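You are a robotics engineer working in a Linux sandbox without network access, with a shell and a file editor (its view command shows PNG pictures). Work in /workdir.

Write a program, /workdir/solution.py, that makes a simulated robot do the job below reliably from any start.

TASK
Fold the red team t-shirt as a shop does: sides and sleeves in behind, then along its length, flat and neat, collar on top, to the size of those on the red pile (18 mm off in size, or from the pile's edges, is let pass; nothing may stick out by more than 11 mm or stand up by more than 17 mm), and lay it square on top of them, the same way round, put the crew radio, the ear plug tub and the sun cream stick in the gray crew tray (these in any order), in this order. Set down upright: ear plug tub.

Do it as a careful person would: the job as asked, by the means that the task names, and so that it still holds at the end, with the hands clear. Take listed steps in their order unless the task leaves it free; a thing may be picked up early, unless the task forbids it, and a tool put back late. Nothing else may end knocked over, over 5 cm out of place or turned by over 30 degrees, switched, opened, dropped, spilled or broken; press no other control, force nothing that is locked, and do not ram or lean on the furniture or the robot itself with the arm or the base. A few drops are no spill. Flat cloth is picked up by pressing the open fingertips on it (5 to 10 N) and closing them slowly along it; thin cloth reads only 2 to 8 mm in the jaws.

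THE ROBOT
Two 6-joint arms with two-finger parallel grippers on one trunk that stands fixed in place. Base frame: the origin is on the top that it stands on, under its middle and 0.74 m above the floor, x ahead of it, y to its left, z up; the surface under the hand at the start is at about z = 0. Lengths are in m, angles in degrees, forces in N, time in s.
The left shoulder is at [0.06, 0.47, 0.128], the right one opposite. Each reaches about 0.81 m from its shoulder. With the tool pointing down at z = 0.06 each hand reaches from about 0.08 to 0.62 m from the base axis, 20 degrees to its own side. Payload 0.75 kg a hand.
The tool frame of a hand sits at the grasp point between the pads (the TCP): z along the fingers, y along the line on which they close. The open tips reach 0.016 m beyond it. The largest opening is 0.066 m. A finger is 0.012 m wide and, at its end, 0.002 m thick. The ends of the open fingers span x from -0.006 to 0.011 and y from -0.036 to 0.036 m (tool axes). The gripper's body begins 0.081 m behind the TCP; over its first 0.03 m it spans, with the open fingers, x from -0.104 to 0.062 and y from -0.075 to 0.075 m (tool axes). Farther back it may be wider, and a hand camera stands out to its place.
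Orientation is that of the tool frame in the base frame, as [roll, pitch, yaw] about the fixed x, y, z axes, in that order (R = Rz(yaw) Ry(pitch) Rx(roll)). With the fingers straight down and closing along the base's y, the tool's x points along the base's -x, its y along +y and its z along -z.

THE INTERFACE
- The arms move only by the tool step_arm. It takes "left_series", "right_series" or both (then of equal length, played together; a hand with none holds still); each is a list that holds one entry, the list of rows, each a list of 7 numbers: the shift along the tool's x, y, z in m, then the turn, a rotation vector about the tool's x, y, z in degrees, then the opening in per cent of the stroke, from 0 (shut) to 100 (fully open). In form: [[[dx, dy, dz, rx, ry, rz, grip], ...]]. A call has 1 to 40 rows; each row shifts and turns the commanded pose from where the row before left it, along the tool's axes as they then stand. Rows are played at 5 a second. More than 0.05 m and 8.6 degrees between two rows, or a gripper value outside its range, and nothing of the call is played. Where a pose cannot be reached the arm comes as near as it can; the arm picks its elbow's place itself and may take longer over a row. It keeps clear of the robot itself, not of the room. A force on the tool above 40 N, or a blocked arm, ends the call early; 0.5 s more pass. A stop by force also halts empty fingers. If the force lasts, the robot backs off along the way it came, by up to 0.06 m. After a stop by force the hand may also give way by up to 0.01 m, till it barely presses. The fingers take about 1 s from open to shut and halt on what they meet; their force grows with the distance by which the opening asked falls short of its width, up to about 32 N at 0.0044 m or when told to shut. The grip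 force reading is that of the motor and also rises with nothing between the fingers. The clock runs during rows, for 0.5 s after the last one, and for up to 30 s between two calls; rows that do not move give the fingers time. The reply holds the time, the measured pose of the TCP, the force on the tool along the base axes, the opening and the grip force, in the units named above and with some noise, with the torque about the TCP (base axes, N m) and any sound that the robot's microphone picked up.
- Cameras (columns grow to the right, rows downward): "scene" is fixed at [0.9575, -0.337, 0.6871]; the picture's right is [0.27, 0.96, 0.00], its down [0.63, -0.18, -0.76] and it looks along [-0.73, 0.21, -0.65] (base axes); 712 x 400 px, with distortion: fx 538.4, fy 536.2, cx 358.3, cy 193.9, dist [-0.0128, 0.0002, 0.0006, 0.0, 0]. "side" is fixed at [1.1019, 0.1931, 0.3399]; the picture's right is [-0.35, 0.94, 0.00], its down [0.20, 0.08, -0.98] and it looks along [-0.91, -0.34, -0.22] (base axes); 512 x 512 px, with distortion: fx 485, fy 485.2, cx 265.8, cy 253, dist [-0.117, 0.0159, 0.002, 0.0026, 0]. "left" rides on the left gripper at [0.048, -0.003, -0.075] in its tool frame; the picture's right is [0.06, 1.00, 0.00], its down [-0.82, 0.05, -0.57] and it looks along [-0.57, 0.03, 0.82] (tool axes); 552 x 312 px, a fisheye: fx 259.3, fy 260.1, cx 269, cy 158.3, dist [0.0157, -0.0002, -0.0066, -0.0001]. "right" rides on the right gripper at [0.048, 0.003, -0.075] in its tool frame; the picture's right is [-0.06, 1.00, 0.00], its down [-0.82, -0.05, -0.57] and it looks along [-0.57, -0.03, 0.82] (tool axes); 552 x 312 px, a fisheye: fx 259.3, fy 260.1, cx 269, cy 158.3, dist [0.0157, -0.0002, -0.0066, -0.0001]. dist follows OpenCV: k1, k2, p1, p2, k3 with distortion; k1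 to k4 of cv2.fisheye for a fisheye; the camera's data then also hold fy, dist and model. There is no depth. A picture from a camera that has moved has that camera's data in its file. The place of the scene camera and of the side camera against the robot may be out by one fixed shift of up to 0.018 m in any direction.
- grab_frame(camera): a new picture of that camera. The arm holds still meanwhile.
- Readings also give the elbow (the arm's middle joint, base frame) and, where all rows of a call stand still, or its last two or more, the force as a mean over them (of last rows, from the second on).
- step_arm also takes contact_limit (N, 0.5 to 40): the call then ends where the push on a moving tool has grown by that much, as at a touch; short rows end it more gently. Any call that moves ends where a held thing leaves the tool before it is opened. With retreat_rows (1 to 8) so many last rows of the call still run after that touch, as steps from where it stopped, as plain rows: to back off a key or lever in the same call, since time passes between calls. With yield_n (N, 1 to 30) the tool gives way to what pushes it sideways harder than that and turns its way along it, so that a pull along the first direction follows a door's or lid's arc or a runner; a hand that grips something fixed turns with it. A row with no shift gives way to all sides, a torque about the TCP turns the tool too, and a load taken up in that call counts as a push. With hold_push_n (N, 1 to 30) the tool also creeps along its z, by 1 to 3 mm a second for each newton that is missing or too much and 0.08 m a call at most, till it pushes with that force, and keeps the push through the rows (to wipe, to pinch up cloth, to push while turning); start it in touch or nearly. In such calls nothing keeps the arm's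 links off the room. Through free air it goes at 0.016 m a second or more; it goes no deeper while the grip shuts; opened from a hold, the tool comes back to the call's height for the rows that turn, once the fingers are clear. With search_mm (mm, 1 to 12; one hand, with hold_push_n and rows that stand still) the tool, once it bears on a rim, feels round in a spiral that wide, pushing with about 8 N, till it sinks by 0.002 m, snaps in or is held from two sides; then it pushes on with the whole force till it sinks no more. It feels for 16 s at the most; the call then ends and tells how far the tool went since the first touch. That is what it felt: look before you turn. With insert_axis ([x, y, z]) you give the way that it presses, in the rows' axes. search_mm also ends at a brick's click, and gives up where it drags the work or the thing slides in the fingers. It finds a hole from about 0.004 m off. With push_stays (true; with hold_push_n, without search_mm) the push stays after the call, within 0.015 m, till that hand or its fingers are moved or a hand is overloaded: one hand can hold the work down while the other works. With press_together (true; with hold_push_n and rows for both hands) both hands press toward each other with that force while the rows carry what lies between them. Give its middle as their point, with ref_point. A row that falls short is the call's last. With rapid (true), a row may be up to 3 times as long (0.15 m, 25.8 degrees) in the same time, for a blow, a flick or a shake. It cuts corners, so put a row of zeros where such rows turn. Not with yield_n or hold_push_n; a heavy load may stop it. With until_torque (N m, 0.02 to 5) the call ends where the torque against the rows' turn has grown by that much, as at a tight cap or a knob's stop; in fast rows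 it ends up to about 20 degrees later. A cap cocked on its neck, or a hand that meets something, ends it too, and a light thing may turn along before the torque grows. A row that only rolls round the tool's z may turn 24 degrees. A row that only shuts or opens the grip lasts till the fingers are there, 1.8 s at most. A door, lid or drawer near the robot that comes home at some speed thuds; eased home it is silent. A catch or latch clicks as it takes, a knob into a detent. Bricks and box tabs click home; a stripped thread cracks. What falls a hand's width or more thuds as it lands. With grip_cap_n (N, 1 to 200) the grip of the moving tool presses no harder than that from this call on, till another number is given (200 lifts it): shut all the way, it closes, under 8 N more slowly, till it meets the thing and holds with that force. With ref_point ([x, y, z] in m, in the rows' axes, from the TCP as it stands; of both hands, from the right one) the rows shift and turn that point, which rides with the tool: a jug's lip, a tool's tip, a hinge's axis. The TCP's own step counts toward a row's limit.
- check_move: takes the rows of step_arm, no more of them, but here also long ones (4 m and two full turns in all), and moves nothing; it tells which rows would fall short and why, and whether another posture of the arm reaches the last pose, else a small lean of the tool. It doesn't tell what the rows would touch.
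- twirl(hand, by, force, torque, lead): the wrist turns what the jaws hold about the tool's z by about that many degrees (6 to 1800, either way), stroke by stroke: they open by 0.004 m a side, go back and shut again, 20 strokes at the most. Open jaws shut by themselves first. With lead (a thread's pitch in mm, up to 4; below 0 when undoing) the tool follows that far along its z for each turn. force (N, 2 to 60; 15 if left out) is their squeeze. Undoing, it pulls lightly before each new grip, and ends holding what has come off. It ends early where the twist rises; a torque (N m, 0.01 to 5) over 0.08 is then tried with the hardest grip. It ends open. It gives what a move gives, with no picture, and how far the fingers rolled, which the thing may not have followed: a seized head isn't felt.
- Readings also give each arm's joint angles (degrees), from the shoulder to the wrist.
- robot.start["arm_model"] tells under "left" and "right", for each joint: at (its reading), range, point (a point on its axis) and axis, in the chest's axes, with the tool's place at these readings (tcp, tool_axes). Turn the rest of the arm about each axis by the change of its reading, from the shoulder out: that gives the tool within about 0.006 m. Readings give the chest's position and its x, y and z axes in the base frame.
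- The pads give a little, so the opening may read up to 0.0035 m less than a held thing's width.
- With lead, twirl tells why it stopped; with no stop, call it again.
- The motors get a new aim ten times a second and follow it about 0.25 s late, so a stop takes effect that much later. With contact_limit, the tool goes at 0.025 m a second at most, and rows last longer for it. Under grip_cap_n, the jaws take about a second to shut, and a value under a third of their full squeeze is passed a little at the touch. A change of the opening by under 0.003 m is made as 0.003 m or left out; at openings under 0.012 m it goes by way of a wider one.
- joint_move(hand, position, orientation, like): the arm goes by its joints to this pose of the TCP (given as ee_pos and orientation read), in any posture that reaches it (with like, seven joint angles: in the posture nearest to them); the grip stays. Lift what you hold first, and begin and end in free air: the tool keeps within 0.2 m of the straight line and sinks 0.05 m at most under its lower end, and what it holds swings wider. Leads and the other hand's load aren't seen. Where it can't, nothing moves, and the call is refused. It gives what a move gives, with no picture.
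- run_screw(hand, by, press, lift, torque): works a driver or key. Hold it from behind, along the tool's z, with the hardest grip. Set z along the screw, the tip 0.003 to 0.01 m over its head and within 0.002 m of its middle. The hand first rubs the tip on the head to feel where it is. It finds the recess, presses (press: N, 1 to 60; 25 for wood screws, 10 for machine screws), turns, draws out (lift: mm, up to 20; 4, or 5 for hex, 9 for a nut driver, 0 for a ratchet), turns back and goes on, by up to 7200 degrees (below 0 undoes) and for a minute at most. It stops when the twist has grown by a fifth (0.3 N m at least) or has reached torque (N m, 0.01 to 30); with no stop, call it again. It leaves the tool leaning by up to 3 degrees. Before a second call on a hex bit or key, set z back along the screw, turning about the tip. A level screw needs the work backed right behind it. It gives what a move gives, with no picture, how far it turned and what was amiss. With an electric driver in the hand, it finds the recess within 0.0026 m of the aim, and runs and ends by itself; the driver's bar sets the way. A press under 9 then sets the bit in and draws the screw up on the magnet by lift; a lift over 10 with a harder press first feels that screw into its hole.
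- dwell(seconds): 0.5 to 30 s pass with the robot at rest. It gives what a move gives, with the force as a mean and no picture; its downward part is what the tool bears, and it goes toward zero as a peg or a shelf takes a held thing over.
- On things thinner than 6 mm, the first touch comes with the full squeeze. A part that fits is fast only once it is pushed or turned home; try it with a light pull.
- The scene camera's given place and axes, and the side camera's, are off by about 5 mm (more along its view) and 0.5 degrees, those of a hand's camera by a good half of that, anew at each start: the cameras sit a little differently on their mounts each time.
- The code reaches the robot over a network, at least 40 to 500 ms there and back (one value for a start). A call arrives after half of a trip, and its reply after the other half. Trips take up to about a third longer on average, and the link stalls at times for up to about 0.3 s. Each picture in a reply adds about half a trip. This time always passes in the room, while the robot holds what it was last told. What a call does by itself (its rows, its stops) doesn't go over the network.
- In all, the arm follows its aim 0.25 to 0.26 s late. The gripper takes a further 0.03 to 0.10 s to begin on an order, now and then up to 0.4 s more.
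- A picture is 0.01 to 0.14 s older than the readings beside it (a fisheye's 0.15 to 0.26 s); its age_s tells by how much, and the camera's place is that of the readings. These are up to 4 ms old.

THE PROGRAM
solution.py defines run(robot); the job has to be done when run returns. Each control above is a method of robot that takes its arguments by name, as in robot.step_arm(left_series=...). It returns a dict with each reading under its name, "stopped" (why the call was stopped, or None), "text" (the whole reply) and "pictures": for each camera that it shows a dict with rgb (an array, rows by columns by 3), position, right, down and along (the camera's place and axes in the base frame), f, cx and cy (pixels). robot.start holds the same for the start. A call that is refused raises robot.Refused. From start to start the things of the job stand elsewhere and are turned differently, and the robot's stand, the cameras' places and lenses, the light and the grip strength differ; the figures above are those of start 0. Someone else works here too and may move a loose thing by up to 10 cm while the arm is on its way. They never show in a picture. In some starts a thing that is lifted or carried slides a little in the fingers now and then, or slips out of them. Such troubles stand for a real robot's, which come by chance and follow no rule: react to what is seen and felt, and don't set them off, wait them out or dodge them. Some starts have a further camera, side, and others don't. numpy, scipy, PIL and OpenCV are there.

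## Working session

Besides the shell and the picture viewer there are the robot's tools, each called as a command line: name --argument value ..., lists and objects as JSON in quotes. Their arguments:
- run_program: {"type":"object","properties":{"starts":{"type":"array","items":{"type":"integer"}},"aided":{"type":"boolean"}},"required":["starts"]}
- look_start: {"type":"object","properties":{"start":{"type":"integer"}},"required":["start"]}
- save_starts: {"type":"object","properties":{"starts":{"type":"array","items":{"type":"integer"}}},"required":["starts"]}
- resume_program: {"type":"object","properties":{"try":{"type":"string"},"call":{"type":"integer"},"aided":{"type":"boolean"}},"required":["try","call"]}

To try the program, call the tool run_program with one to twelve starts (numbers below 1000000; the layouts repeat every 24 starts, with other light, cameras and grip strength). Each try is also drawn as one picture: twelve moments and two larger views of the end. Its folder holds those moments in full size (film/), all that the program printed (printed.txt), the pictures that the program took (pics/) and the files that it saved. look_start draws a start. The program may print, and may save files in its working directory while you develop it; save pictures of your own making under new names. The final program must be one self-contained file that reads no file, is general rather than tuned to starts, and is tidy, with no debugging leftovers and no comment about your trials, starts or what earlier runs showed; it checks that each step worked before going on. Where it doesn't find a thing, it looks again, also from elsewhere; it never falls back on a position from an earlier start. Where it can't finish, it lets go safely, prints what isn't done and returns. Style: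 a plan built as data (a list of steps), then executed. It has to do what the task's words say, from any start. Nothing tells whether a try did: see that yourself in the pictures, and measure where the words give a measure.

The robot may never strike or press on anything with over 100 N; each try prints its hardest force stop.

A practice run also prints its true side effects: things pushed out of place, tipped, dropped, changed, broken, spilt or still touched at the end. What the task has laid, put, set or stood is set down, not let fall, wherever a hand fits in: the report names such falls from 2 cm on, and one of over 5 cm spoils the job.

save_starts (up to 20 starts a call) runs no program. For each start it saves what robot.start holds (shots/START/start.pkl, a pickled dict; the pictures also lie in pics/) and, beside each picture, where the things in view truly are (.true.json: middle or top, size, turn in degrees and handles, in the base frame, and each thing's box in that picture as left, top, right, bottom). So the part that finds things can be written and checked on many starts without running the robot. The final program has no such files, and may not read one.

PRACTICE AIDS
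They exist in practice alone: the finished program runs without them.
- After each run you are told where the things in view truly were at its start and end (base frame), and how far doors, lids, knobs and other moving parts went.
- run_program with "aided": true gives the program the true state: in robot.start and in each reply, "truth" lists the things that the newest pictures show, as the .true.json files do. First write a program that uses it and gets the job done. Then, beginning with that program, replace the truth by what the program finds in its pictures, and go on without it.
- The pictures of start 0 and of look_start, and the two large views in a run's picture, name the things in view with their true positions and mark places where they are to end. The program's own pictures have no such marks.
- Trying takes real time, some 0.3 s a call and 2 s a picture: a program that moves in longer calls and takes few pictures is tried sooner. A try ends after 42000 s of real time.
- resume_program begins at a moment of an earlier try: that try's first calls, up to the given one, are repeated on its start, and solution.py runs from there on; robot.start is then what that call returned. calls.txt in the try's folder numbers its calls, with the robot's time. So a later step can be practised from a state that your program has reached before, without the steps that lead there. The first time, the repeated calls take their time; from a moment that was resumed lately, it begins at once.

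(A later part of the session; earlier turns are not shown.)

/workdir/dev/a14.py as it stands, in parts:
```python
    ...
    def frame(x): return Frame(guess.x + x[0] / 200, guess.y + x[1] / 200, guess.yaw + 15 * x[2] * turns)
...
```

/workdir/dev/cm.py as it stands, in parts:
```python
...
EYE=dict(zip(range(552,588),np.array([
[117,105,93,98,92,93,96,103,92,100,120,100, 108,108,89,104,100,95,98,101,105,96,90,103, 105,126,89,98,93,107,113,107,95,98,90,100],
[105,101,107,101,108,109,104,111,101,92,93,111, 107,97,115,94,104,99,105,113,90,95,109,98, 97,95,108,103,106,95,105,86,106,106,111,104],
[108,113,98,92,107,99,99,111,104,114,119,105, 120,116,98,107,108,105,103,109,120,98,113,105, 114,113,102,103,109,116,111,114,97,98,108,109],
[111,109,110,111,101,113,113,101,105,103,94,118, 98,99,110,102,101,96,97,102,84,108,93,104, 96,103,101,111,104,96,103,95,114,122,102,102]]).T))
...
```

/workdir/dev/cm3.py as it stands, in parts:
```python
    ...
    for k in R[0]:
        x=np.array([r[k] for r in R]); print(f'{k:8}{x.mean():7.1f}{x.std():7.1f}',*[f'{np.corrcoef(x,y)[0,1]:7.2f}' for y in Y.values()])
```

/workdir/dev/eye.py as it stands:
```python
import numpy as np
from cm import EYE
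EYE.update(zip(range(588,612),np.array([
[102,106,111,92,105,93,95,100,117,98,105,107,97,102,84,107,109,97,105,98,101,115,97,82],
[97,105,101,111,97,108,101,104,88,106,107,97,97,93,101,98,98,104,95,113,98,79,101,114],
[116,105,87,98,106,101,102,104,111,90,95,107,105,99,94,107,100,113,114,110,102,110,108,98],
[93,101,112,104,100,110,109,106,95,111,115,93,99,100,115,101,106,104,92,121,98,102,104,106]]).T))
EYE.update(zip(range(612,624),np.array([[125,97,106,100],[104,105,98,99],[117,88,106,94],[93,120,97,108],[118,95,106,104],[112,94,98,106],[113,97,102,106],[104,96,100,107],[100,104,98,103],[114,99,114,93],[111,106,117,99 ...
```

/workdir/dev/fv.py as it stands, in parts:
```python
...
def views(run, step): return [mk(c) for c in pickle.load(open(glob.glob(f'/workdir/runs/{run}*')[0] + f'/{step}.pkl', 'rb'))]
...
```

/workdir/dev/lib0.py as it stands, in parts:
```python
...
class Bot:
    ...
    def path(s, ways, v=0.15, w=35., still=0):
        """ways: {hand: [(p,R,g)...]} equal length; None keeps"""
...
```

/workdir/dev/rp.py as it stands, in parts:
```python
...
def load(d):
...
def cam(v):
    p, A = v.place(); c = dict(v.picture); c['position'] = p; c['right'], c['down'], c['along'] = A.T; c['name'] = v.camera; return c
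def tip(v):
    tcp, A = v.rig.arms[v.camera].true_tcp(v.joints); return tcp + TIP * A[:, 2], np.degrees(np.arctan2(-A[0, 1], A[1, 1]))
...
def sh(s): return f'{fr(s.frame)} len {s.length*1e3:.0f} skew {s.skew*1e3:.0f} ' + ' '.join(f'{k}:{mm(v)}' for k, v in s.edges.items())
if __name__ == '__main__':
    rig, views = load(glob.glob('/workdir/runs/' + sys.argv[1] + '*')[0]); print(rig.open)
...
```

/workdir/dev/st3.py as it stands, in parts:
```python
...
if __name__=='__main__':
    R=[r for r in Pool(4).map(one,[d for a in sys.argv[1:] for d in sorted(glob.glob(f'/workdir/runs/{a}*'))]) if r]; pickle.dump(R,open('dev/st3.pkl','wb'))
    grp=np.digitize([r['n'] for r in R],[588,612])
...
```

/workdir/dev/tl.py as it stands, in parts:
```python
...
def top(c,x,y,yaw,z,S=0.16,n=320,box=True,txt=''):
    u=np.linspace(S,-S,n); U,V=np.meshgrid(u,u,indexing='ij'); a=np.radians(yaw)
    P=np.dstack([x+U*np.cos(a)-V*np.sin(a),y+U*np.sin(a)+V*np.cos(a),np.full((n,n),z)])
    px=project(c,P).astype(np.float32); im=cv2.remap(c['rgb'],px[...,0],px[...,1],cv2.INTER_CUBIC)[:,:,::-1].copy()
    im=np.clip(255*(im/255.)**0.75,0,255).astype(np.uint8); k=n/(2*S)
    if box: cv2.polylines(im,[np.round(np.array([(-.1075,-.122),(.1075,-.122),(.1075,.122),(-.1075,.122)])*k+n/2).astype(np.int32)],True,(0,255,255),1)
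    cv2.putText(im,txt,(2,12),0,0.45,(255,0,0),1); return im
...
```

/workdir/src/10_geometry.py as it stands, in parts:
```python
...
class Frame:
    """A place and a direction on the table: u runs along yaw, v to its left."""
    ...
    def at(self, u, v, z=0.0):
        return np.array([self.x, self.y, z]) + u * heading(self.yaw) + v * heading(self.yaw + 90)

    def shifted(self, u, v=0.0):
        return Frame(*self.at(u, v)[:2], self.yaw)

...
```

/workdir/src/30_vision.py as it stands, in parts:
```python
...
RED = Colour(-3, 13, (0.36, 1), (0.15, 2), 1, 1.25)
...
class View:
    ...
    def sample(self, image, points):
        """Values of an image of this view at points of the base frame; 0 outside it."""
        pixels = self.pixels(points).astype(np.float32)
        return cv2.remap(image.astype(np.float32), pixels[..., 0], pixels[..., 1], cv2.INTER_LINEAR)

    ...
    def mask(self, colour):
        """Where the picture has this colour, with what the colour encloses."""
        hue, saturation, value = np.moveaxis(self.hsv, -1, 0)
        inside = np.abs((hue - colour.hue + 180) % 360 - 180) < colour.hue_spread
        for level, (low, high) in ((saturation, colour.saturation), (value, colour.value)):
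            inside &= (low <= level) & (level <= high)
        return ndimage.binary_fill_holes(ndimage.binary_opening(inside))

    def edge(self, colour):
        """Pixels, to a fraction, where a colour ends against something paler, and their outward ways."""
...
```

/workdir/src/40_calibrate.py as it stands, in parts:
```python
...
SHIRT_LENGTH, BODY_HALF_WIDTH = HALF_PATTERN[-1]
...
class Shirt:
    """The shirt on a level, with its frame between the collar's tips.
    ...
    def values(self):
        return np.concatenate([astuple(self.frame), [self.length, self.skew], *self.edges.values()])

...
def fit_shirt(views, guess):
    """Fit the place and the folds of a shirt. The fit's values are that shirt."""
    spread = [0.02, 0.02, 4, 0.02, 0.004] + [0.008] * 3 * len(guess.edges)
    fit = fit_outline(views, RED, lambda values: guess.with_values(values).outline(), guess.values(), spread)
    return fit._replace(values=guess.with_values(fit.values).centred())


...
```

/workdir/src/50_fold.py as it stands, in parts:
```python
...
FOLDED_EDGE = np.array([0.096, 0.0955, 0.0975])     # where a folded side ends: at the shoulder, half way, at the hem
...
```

View /workdir/view/a.png

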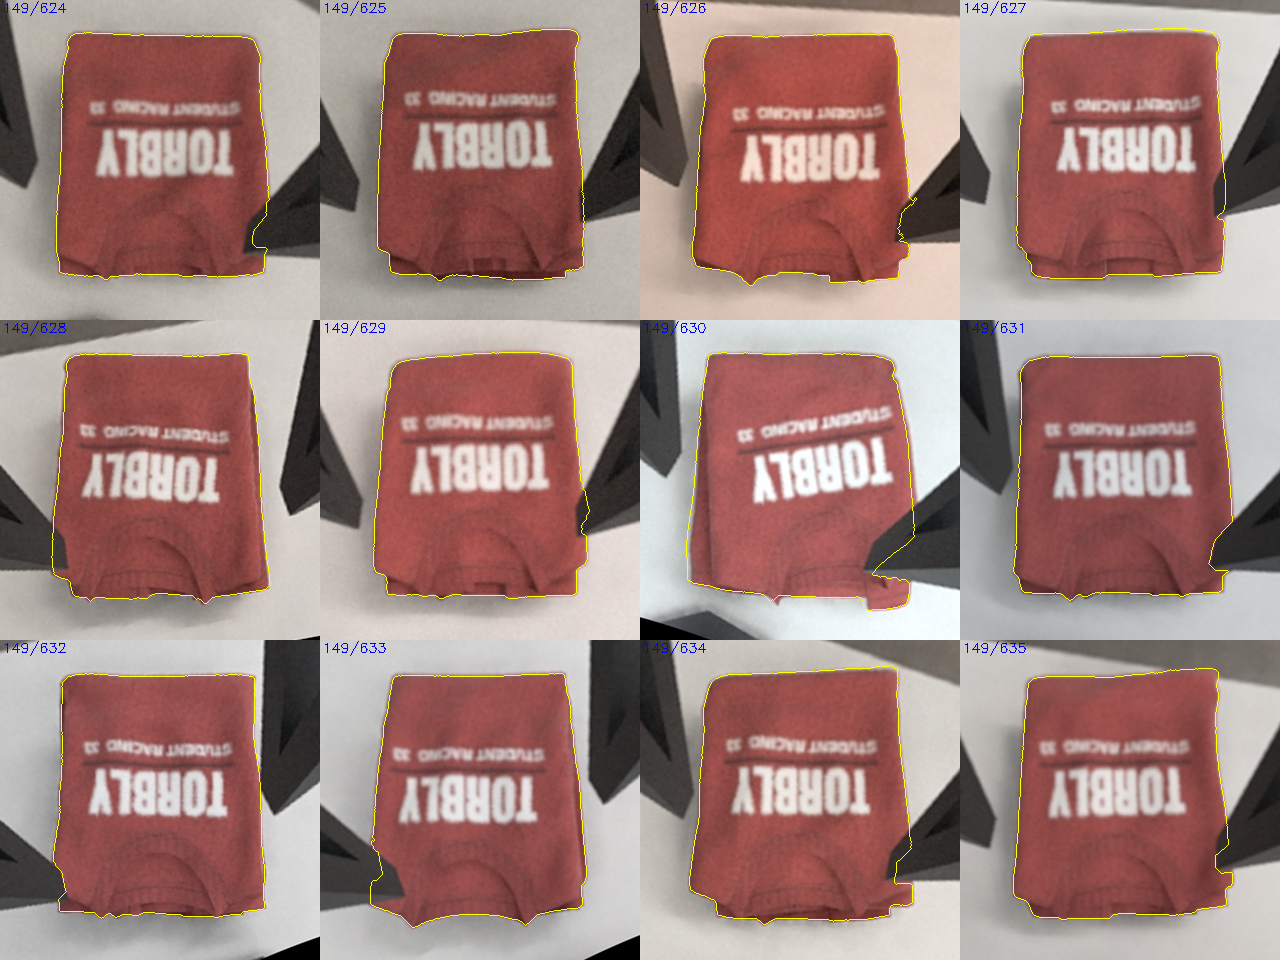

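View /workdir/view/zn.png

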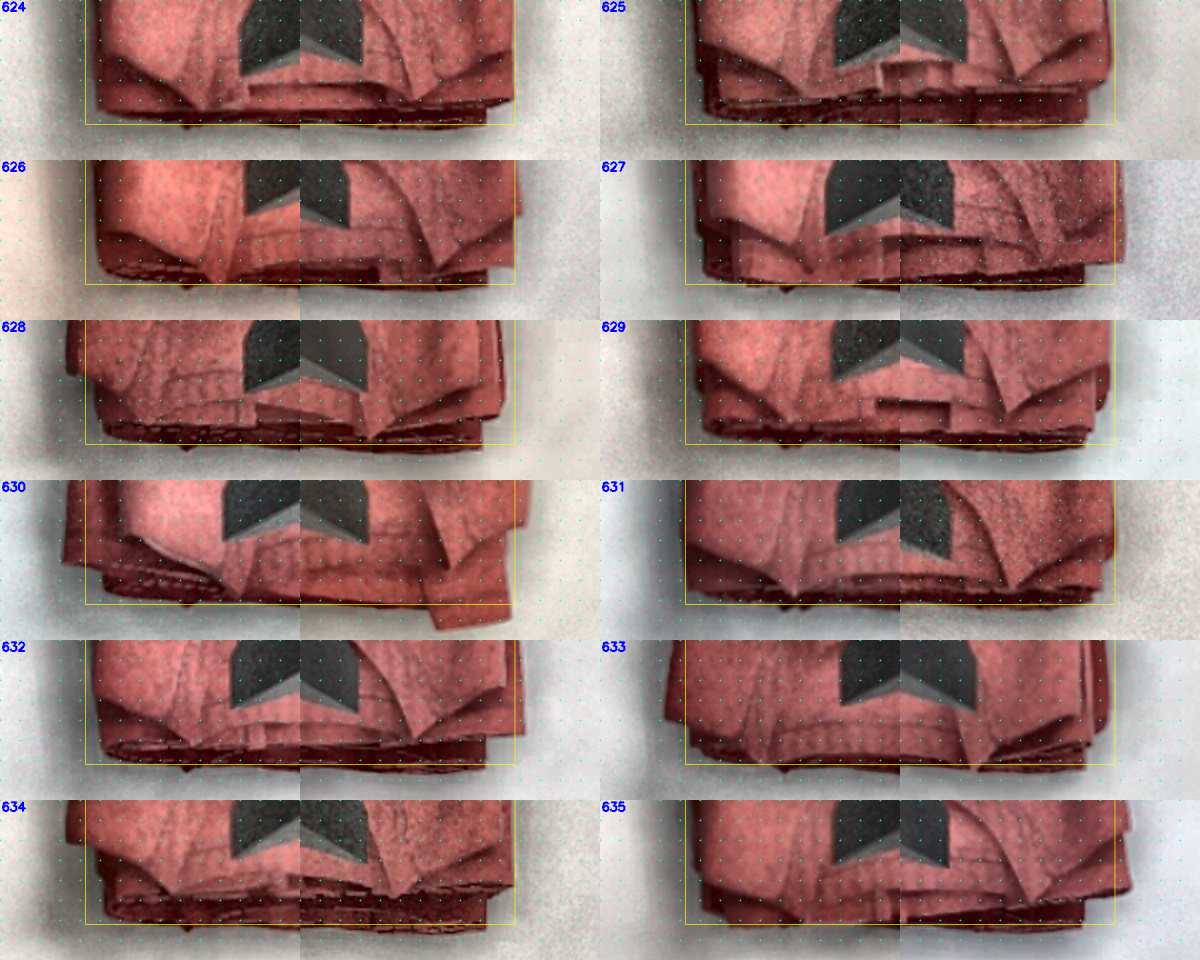

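```bash
cd /workdir; export OMP_NUM_THREADS=1; cat > dev/wy.py <<'E'
# wy.py RUN_start...: package, pile in line, hover, held views
import sys; sys.path.insert(0,'/workdir/dev')
from rp import *
from tl import top
rows=[]
for a in sys.argv[1:]:
    d=glob.glob(f'/workdir/runs/{a}')[0]; rig,views=load(d)
    P2=[(a,b) for a,b in zip(views,views[1:]) if a.camera=='left' and b.camera=='right']
    lay=[p for p in P2 if abs(tip(p[0])[1]-tip(p[1])[1])<8 and abs(tip(p[0])[0][2]-.2)<.012 and p[0].n>100][0]
    side=[p for p in P2 if p[0].n<lay[0].n and abs(tip(p[0])[1]-tip(p[1])[1])>150 and tip(p[0])[0][2]>.21]
    low=[p for p in P2 if p[0].n<lay[0].n and abs(tip(p[0])[1]-tip(p[1])[1])>150 and .095<tip(p[0])[0][2]<.12]
    held=[v for v in views if v.n<lay[0].n][-2:]; y=(tip(side[-1][0])[0][1]+tip(side[-1][1])[0][1])/2
    ims=[]
    for pair,z in ((side[-2],.008),(side[-1],.018)):
        A,B=[top(cam(v),.24,y,0,z,S=.156,n=312,box=False) for v in pair]; ims.append(np.hstack([A[:,16:156],B[:,156:296]]))
    for im,pr in zip(ims,(low[0],low[-1])):
        for v in pr: t=tip(v)[0]; cv2.circle(im,(int(140-(t[1]-y)*1e3),int(156-(t[0]-.24)*1e3)),3,(0,255,255),-1)
    rows.append(np.hstack(ims+[v.picture['rgb'][:,:,::-1] for v in held]))
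    T={int(l.split()[0]):float(l.split()[1]) for l in open(d+'/calls.txt') if l[0].isdigit()}
    print(a,[[round(T[i+1]-T[i],1) for i in range(p[1].n,p[1].n+9)] for p in (low[0],low[-1])],low[0][0].n,low[-1][0].n,held[0].n)
cv2.imwrite('/workdir/view/a.png',np.vstack(rows))
E
python3 dev/wy.py 149_start630 147_start621 149_start629
```

```text
149_start630 [[0.2, 3.1, 3.6, 1.5, 2.5, 0.2, 3.7, 3.5, 1.7], [0.2, 2.1, 4.1, 2.5, 1.7, 3.7, 2.1, 0.2, 1.9]] 96 156 162
147_start621 [[3.4, 0.2, 3.0, 3.5, 1.5, 2.4, 0.2, 3.8, 3.5], [2.3, 0.2, 2.2, 4.1, 2.7, 1.7, 3.7, 2.2, 0.2]] 95 149 155
149_start629 [[3.1, 0.1, 3.6, 3.4, 1.4, 3.2, 0.1, 3.0, 3.3], [4.4, 3.5, 1.6, 3.6, 2.2, 0.0, 2.0, 4.2, 2.0]] 93 151 158
```

View /workdir/view/a.png

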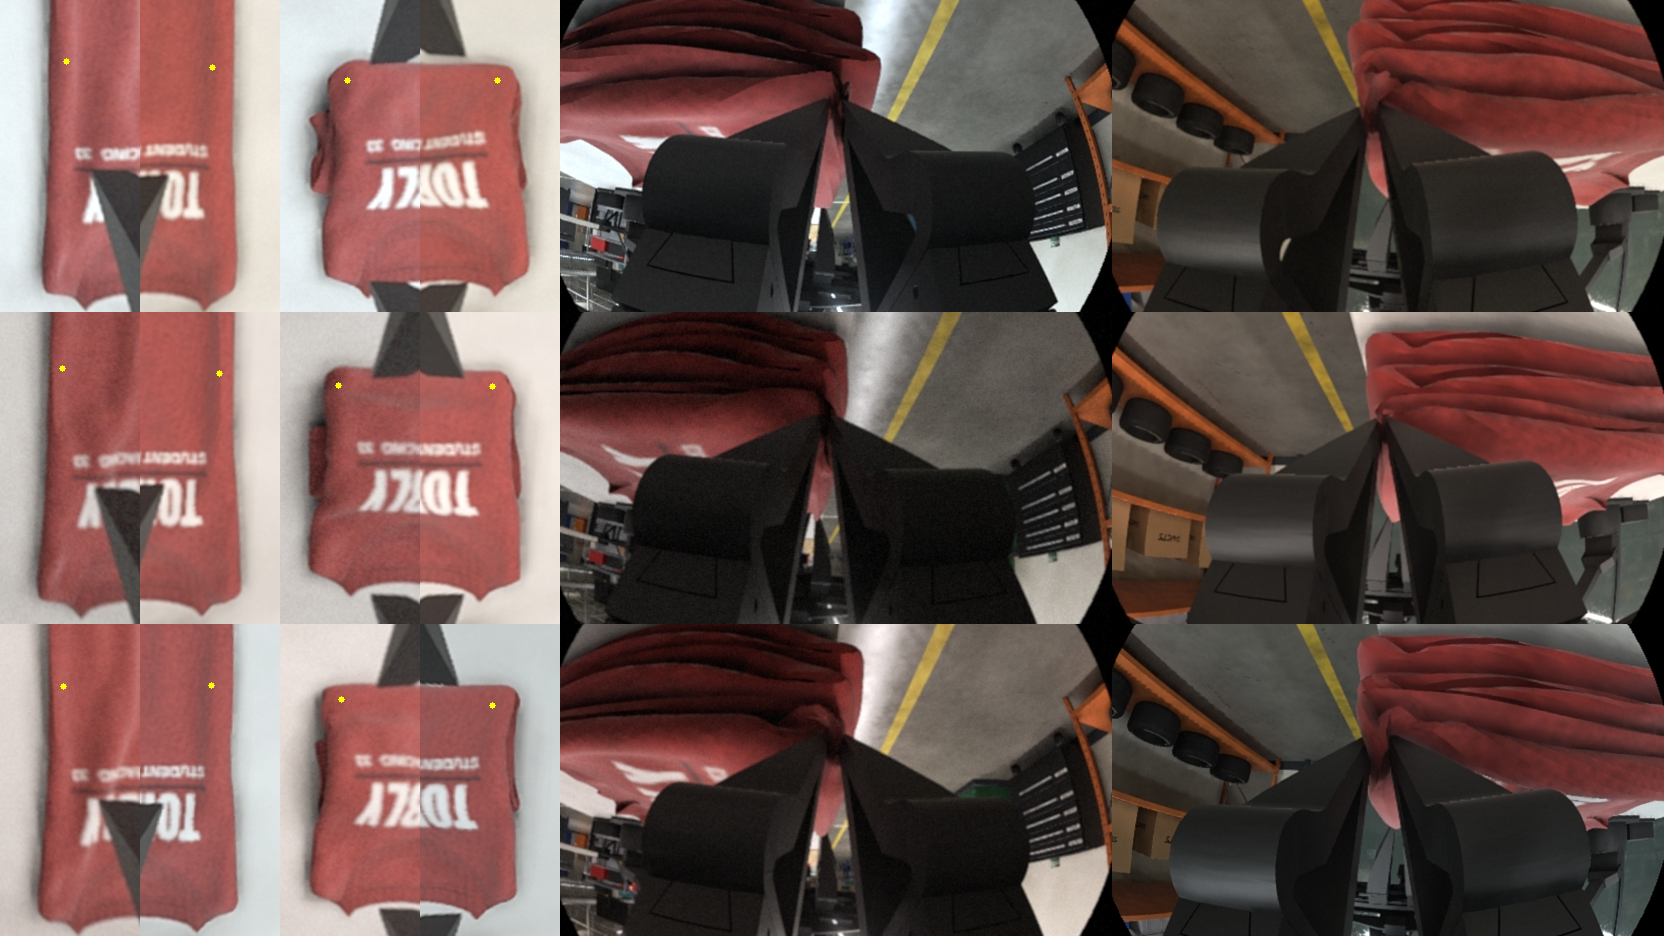

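```bash
cd /workdir; export OMP_NUM_THREADS=1; cat >> dev/eye.py <<'E'
EYE.update(zip(range(624,636),np.array([[100,105,101,107],[98,105,92,106],[96,111,100,107],[92,112,84,113],[117,92,106,102],[104,105,98,97],[88,115,119,105],[108,108,106,102],[104,103,98,113],[117,93,104,96],[117,106,102,107],[103,115,99,116]])))
E
cat > dev/mg.py <<'E'
import sys; sys.path.insert(0,'/workdir/dev')
from rp import *
from eye import EYE
from multiprocessing import Pool
def one(d):
  try:
    rig,views=load(d)
    P2=[(a,b) for a,b in zip(views,views[1:]) if a.camera=='left' and b.camera=='right']
    lay=[p for p in P2 if abs(tip(p[0])[1]-tip(p[1])[1])<8 and abs(tip(p[0])[0][2]-.2)<.012 and p[0].n>100][0]
    side=[p for p in P2 if p[0].n<lay[0].n and abs(tip(p[0])[1]-tip(p[1])[1])>150 and tip(p[0])[0][2]>.21]
    low=[p for p in P2 if p[0].n<lay[0].n and abs(tip(p[0])[1]-tip(p[1])[1])>150 and .095<tip(p[0])[0][2]<.12]
    held=[v for v in views if v.n<lay[0].n][-2:]
    mid=lambda a,b: Frame(*((tip(a)[0]+tip(b)[0])/2)[:2],(tip(a)[1]+tip(b)[1])/2)
    l=fit_shirt(list(side[-2]),Shirt(mid(*side[-2]).shifted(-.252),SHIRT_LENGTH,{1:FOLDED_EDGE,-1:FOLDED_EDGE})).values
    s=fit_shirt(list(side[-1]),Shirt(l.frame.shifted(.01),.2425,{k:l.edge(k,np.linspace(.025,.2525,3))+.002 for k in (1,-1)})).values
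    line=s.frame.shifted(s.length-.014); line=replace(line,yaw=line.yaw+1.1); us=np.arange(-.02,.04,.0005); m=[]
    for v,k in zip(side[-1],(1,-1)):
        m.append(1e3*np.median(us[0]+.0005*v.sample(v.mask(RED),[[line.at(u,k*w,.016) for u in us] for w in np.arange(.06,.08,.004)]).sum(1)))
    return dict(n=int(d[-3:]),mL=m[0],mR=m[1],dm=m[0]-m[1],mx=max(m),mn=min(m),len=s.length*1e3,extra=held[0].n-low[-1][0].n-6,extra1=side[-1][0].n-low[0][0].n)
  except Exception as e: print(d,repr(e))
if __name__=='__main__':
    R=[r for r in Pool(4).map(one,[d for a in sys.argv[1:] for d in sorted(glob.glob(f'/workdir/runs/{a}*'))]) if r]
    E=np.array([EYE[r['n']] for r in R]); Y=dict(common=E@[1,-1,1,-1]/4,shear=E@[1,-1,-1,1]/2,up=E@[1,-1,0,0]/2,lo=E@[0,0,1,-1]/2); Y['abs']=abs(Y['shear'])
    print(len(R),' '*19,*[f'{k:>7}' for k in Y])
    for k in R[0]:
        x=np.array([r[k] for r in R]); print(f'{k:8}{x.mean():7.1f}{x.std():7.1f}',*[f'{np.corrcoef(x,y)[0,1]:7.2f}' for y in Y.values()])
    print([(r['n'],round(r['mL']),round(r['mR']),r['extra'],int(s)) for r,s in zip(R,Y['shear']) if abs(s)>11 or r['n'] in (621,633,605,614,627)])
E
python3 dev/mg.py 140 143 144 145 146 147 149
```

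```text
84                      common   shear      up      lo     abs
n         593.5   24.2    0.01    0.26    0.13   -0.14    0.09
mL         17.6    2.2    0.25   -0.23    0.09    0.36    0.15
mR         17.9    2.3   -0.34    0.12   -0.21   -0.37   -0.08
dm         -0.3    4.3    0.30   -0.18    0.15    0.38    0.12
mx         19.4    1.6   -0.21    0.00   -0.17   -0.19    0.07
mn         16.1    1.4    0.08   -0.16   -0.02    0.16    0.02
len       239.7    2.5   -0.02   -0.09   -0.06    0.03    0.01
extra       0.3    0.5    0.00    0.01    0.01   -0.00   -0.15
extra1     12.4    1.6   -0.20   -0.01   -0.16   -0.18    0.00
[(574, 18, 18, 0, -19), (586, 20, 18, 0, -13), (590, 15, 18, 0, 17), (605, 16, 19, 0, -8), (609, 19, 14, 0, 14), (611, 19, 17, 0, -12), (614, 18, 17, 0, 8), (617, 19, 17, 1, 13), (621, 19, 15, 0, -3), (627, 14, 23, 1, 4), (630, 22, 15, 0, -20), (633, 16, 18, 0, 8)]
```

```bash
cd /workdir && cat src/[0-9]*.py | cmp - solution.py && cmp solution.py dev/final_149.py && echo same && wc -l solution.py && grep -nE "open\(|imread|imwrite|pickle|truth|\.save\(" solution.py
```

```text
same
1528 solution.py
```

```bash
cd /workdir && export OMP_NUM_THREADS=1 && cat dev/so.py && python3 dev/so.py 149 && ls src && wc -l src/*
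```

```text
# so.py run: outline of the finished stack from the looks during the return (median of several views): size and stick-out per side
import sys; sys.path.insert(0,'/workdir/dev')
from rp import *
from tl import top
from multiprocessing import Pool
def redmask(im):
    im=im.astype(float); red=(im[...,2]>1.25*im[...,1])&(im[...,2]>45); dark=(im.max(-1)<110)&~red
    return red,ndimage.binary_dilation(ndimage.binary_opening(dark,iterations=2),iterations=3)
def one(d):
    nm=d.split('/')[-1].replace('_start','/')
    try:
        rig,views=load(d)
        pairs=[(a,b) for a,b in zip(views,views[1:]) if a.camera=='left' and b.camera=='right' and b.n==a.n+1 and abs(tip(a)[1]-tip(b)[1])<8 and abs(tip(a)[0][2]-.2)<.012 and a.n>100]
        lv=[v for v in views if v.camera=='left' and v.n>pairs[-1][1].n][-3:]
        S=Shirt(Frame(0,0,0),.244,{1:np.array([.11,.106,.1]),-1:np.array([.11,.106,.1])}); R=[];W=[]
        for v in lv:
            q,_=match_outline([v],RED,PILE_OUTLINE,range(-45,46,5)); f=fit_shirt([v],on_pile(S,q)).values; q=f.frame.shifted(f.length/2+.008)
            im=top(cam(v),q.x,q.y,q.yaw,0.052,box=False); r,k=redmask(im); R.append(r&~k); W.append(~k)
        m=np.sum(R,0)>0.5*np.maximum(np.sum(W,0),0.5); m=ndimage.binary_fill_holes(ndimage.binary_opening(m)); L,n=ndimage.label(m); m=L==L[160,160]
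        P=(160-np.argwhere(m)).astype(float); best=None
        for a in np.radians(np.arange(-8,8.1,.25)):
            Q=P@np.array([[np.cos(a),-np.sin(a)],[np.sin(a),np.cos(a)]]); ar=np.ptp(Q,axis=0).prod()
            if best is None or ar<best[0]: best=ar,Q,a
        size=np.ptp(best[1],axis=0)+1; out=[]
        Q=P
        for ax,s in ((0,-1),(0,1),(1,1),(1,-1)):
            o=np.round(Q[:,1-ax]); e=np.array([(s*Q[o==k,ax]).max() for k in np.unique(o)]); out.append(int(e.max()-np.median(e)))
        cs,_=cv2.findContours(m.astype(np.uint8),0,1); cv2.drawContours(im,cs,-1,(0,255,255),1); cv2.putText(im,nm,(2,12),0,0.45,(255,0,0),1)
        return f'{nm} size {size[0]:.0f}x{size[1]:.0f} fill {m.sum()/size.prod():.2f} beyond median edge: near,far,left,right {out}',im
    except Exception as e: return f'{nm} {e!r}',np.zeros((320,320,3),np.uint8)
if __name__=='__main__':
    ds=[d for a in sys.argv[1:] for d in sorted(glob.glob(f'/workdir/runs/{a}*'))]
    rows=Pool(4).map(one,ds); print('\n'.join(r[0] for r in rows)); ims=[r[1] for r in rows]
    while len(ims)%4: ims.append(np.zeros_like(ims[0]))
    cv2.imwrite('/workdir/view/a.png',np.vstack([np.hstack(ims[i:i+4]) for i in range(0,len(ims),4)]))
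149/624 size 248x214 fill 0.92 beyond median edge: near,far,left,right [4, 3, 5, 7]
149/625 size 252x208 fill 0.92 beyond median edge: near,far,left,right [4, 4, 4, 5]
149/626 size 252x225 fill 0.87 beyond median edge: near,far,left,right [10, 1, 7, 15]
149/627 size 251x210 fill 0.93 beyond median edge: near,far,left,right [4, 3, 4, 4]
149/628 size 251x219 fill 0.88 beyond median edge: near,far,left,right [8, 2, 9, 10]
149/629 size 247x217 fill 0.89 beyond median edge: near,far,left,right [3, 4, 8, 12]
149/630 size 256x228 fill 0.87 beyond median edge: near,far,left,right [14, 2, 10, 8]
149/631 size 245x220 fill 0.90 beyond median edge: near,far,left,right [7, 2, 6, 10]
149/632 size 246x212 fill 0.92 beyond median edge: near,far,left,right [4, 2, 8, 4]
149/633 size 253x217 fill 0.87 beyond median edge: near,far,left,right [12, 3, 9, 7]
149/634 size 254x225 fill 0.88 beyond median edge: near,far,left,right [6, 7, 12, 12]
149/635 size 247x221 fill 0.89 beyond median edge: near,far,left,right [5, 8, 8, 14]
00_head.py
10_geometry.py
20_arm.py
30_vision.py
40_calibrate.py
50_fold.py
60_pile.py
70_tray.py
80_plan.py
90_run.py
   27 src/00_head.py
   81 src/10_geometry.py
  209 src/20_arm.py
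  206 src/30_vision.py
  162 src/40_calibrate.py
  161 src/50_fold.py
  275 src/60_pile.py
  340 src/70_tray.py
   34 src/80_plan.py
   33 src/90_run.py
 1528 total
```

```bash
cd /workdir && cat dev/fu.py && cat dev/zn.py && ls; ls -d */ | head -30
```

```text
# fu.py run... : unaided runs; shirt on the pile after lay / after smoothing (pile frame as fitted before the lay), and last look
import sys; sys.path.insert(0,'/workdir/dev')
from rp import *
from tl import top
from multiprocessing import Pool
def edges(vs,p):
    E=[]; half=[]; 
    for v,side in zip(vs,(1,-1)):
        c=cam(v); im=top(c,p.x,p.y,p.yaw,0.058,box=False).astype(float); red=(im[...,2]>1.25*im[...,1])&(im[...,2]>45); red=ndimage.binary_opening(red,iterations=1)
        red=red[:,:160] if side>0 else red[:,:159:-1]
        e=np.where(red.any(1),160-red.argmax(1),0); E.append([int(e[200:285].max()),int(e[120:200].max()),int(e[38:120].max())])
        im=top(c,p.x,p.y,p.yaw,0.058); half.append(im[:,:160] if side>0 else im[:,160:])
    return E,np.hstack(half)
def one(d):
    nm=d.split('/')[-1].replace('_start','/')
    try:
        rig,views=load(d); sc=[i for i,v in enumerate(views) if v.camera=='scene']
        pairs=[(a,b) for a,b in zip(views,views[1:]) if a.camera=='left' and b.camera=='right' and b.n==a.n+1 and abs(tip(a)[1]-tip(b)[1])<8 and abs(tip(a)[0][2]-.2)<.012 and a.n>100]
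        a,b=pairs[0]; yaw=(tip(a)[1]+tip(b)[1])/2; g=Frame(*((tip(a)[0]+tip(b)[0])/2)[:2],yaw).shifted(.15)
        pv=[v for v in views if v.n<a.n and v.camera=='left' and tip(v)[0][2]>.235][-1]
        p=fit_place([pv],RED,PILE_OUTLINE,g).values.shifted(-PILE_OFFSET)
        E0,im0=edges(pairs[0],p); E,im1=edges(pairs[-1],p)
        f=fit_shirt(list(pairs[-1]),on_pile(Shirt(p,.244,{1:FOLDED_EDGE,-1:FOLDED_EDGE}),p.shifted(PILE_OFFSET))); c=p.to_own(f.values.outline())
        s=f"{nm} lay w{max(E0[0])+max(E0[1])} | L{E[0]} R{E[1]} w{max(E[0])+max(E[1])} fit u{mm([c[:,0].min(),c[:,0].max()])} v{mm([c[:,1].min(),c[:,1].max()])} seen {f.seen:.2f}"
        lv=[v for v in views if v.camera=='left'][-1]; t,y=tip(lv)
        q,_=match_outline([lv],RED,PILE_OUTLINE,range(-45,46,5)); f=fit_shirt([lv],on_pile(f.values,q)).values; q=f.frame.shifted(f.length/2)
        im2=top(cam(lv),q.x,q.y,q.yaw,0.058); cv2.putText(im1,nm,(2,12),0,0.45,(255,0,0),1)
        return s.replace(', ',','),np.vstack([im1,im2])
    except Exception as e: return f'{nm} {e!r}',np.zeros((640,320,3),np.uint8)
if __name__=='__main__':
    ds=[d for a in sys.argv[1:] for d in sorted(glob.glob(f'/workdir/runs/{a}*'))]
    rows=Pool(4).map(one,ds); print('\n'.join(r[0] for r in rows)); ims=[r[1] for r in rows]
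    while len(ims)%6: ims.append(np.zeros_like(ims[0]))
    cv2.imwrite('/workdir/view/a.png',np.vstack([np.hstack(ims[i:i+6]) for i in range(0,len(ims),6)]))
# zn.py run starts... : enlarged ortho of the whole stack from the two looks straight above its near corners (pile frame), 10 mm ticks
import sys; sys.path.insert(0,'/workdir/dev')
from rp import *
from tl import top
from multiprocessing import Pool
def one(d):
    rig,views=load(d)
    pairs=[(a,b) for a,b in zip(views,views[1:]) if a.camera=='left' and b.camera=='right' and b.n==a.n+1 and abs(tip(a)[1]-tip(b)[1])<8 and abs(tip(a)[0][2]-.2)<.012 and a.n>100]
    a,b=pairs[0]; yaw=(tip(a)[1]+tip(b)[1])/2; g=Frame(*((tip(a)[0]+tip(b)[0])/2)[:2],yaw).shifted(.15)
    pv=[v for v in views if v.n<a.n and v.camera=='left' and tip(v)[0][2]>.235][-1]
    p=fit_place([pv],RED,PILE_OUTLINE,g).values.shifted(-PILE_OFFSET)
    n=900; ims=[top(cam(v),p.x,p.y,p.yaw,0.06,S=.15,n=n,box=False) for v in pairs[-1]]
    im=np.hstack([ims[0][:,:n//2],ims[1][:,n//2:]])
    lab=cv2.cvtColor(im,cv2.COLOR_BGR2LAB); lab[...,0]=cv2.createCLAHE(2.5,(6,6)).apply(lab[...,0]); im=cv2.cvtColor(lab,cv2.COLOR_LAB2BGR)
    for k in range(0,n,30):
        for j in range(0,n,30): cv2.circle(im,(k,j),1,(255,255,0),-1)
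    cv2.polylines(im,[np.round(np.array([(-107.5,-122),(107.5,-122),(107.5,122),(-107.5,122)])*3+450).astype(np.int32)],True,(0,255,255),1)
    im=im[630:870].copy(); cv2.putText(im,d[-3:],(2,16),0,0.6,(255,0,0),2); return im
if __name__=='__main__':
    ds=[glob.glob(f'/workdir/runs/{sys.argv[1]}_start{s}')[0] for s in sys.argv[2:]] or sorted(glob.glob(f'/workdir/runs/{sys.argv[1]}_*'))
    ims=Pool(4).map(one,ds)
    if len(ims)%2: ims.append(np.zeros_like(ims[0]))
    cv2.imwrite('/workdir/view/zn.png',np.vstack([np.hstack(ims[i:i+2]) for i in range(0,len(ims),2)]))
__pycache__
dev
pics
runs
shots
solution.py
src
src_old1
src_old10
src_old11
src_old12
src_old13
src_old14
src_old15
src_old16
src_old17
src_old18
src_old19
src_old2
src_old20
src_old3
src_old4
src_old5
src_old6
src_old7
src_old8
src_old9
start0
view
__pycache__/
dev/
pics/
runs/
shots/
src/
src_old1/
src_old10/
src_old11/
src_old12/
src_old13/
src_old14/
src_old15/
src_old16/
src_old17/
src_old18/
src_old19/
src_old2/
src_old20/
src_old3/
src_old4/
src_old5/
src_old6/
src_old7/
src_old8/
src_old9/
start0/
view/
```

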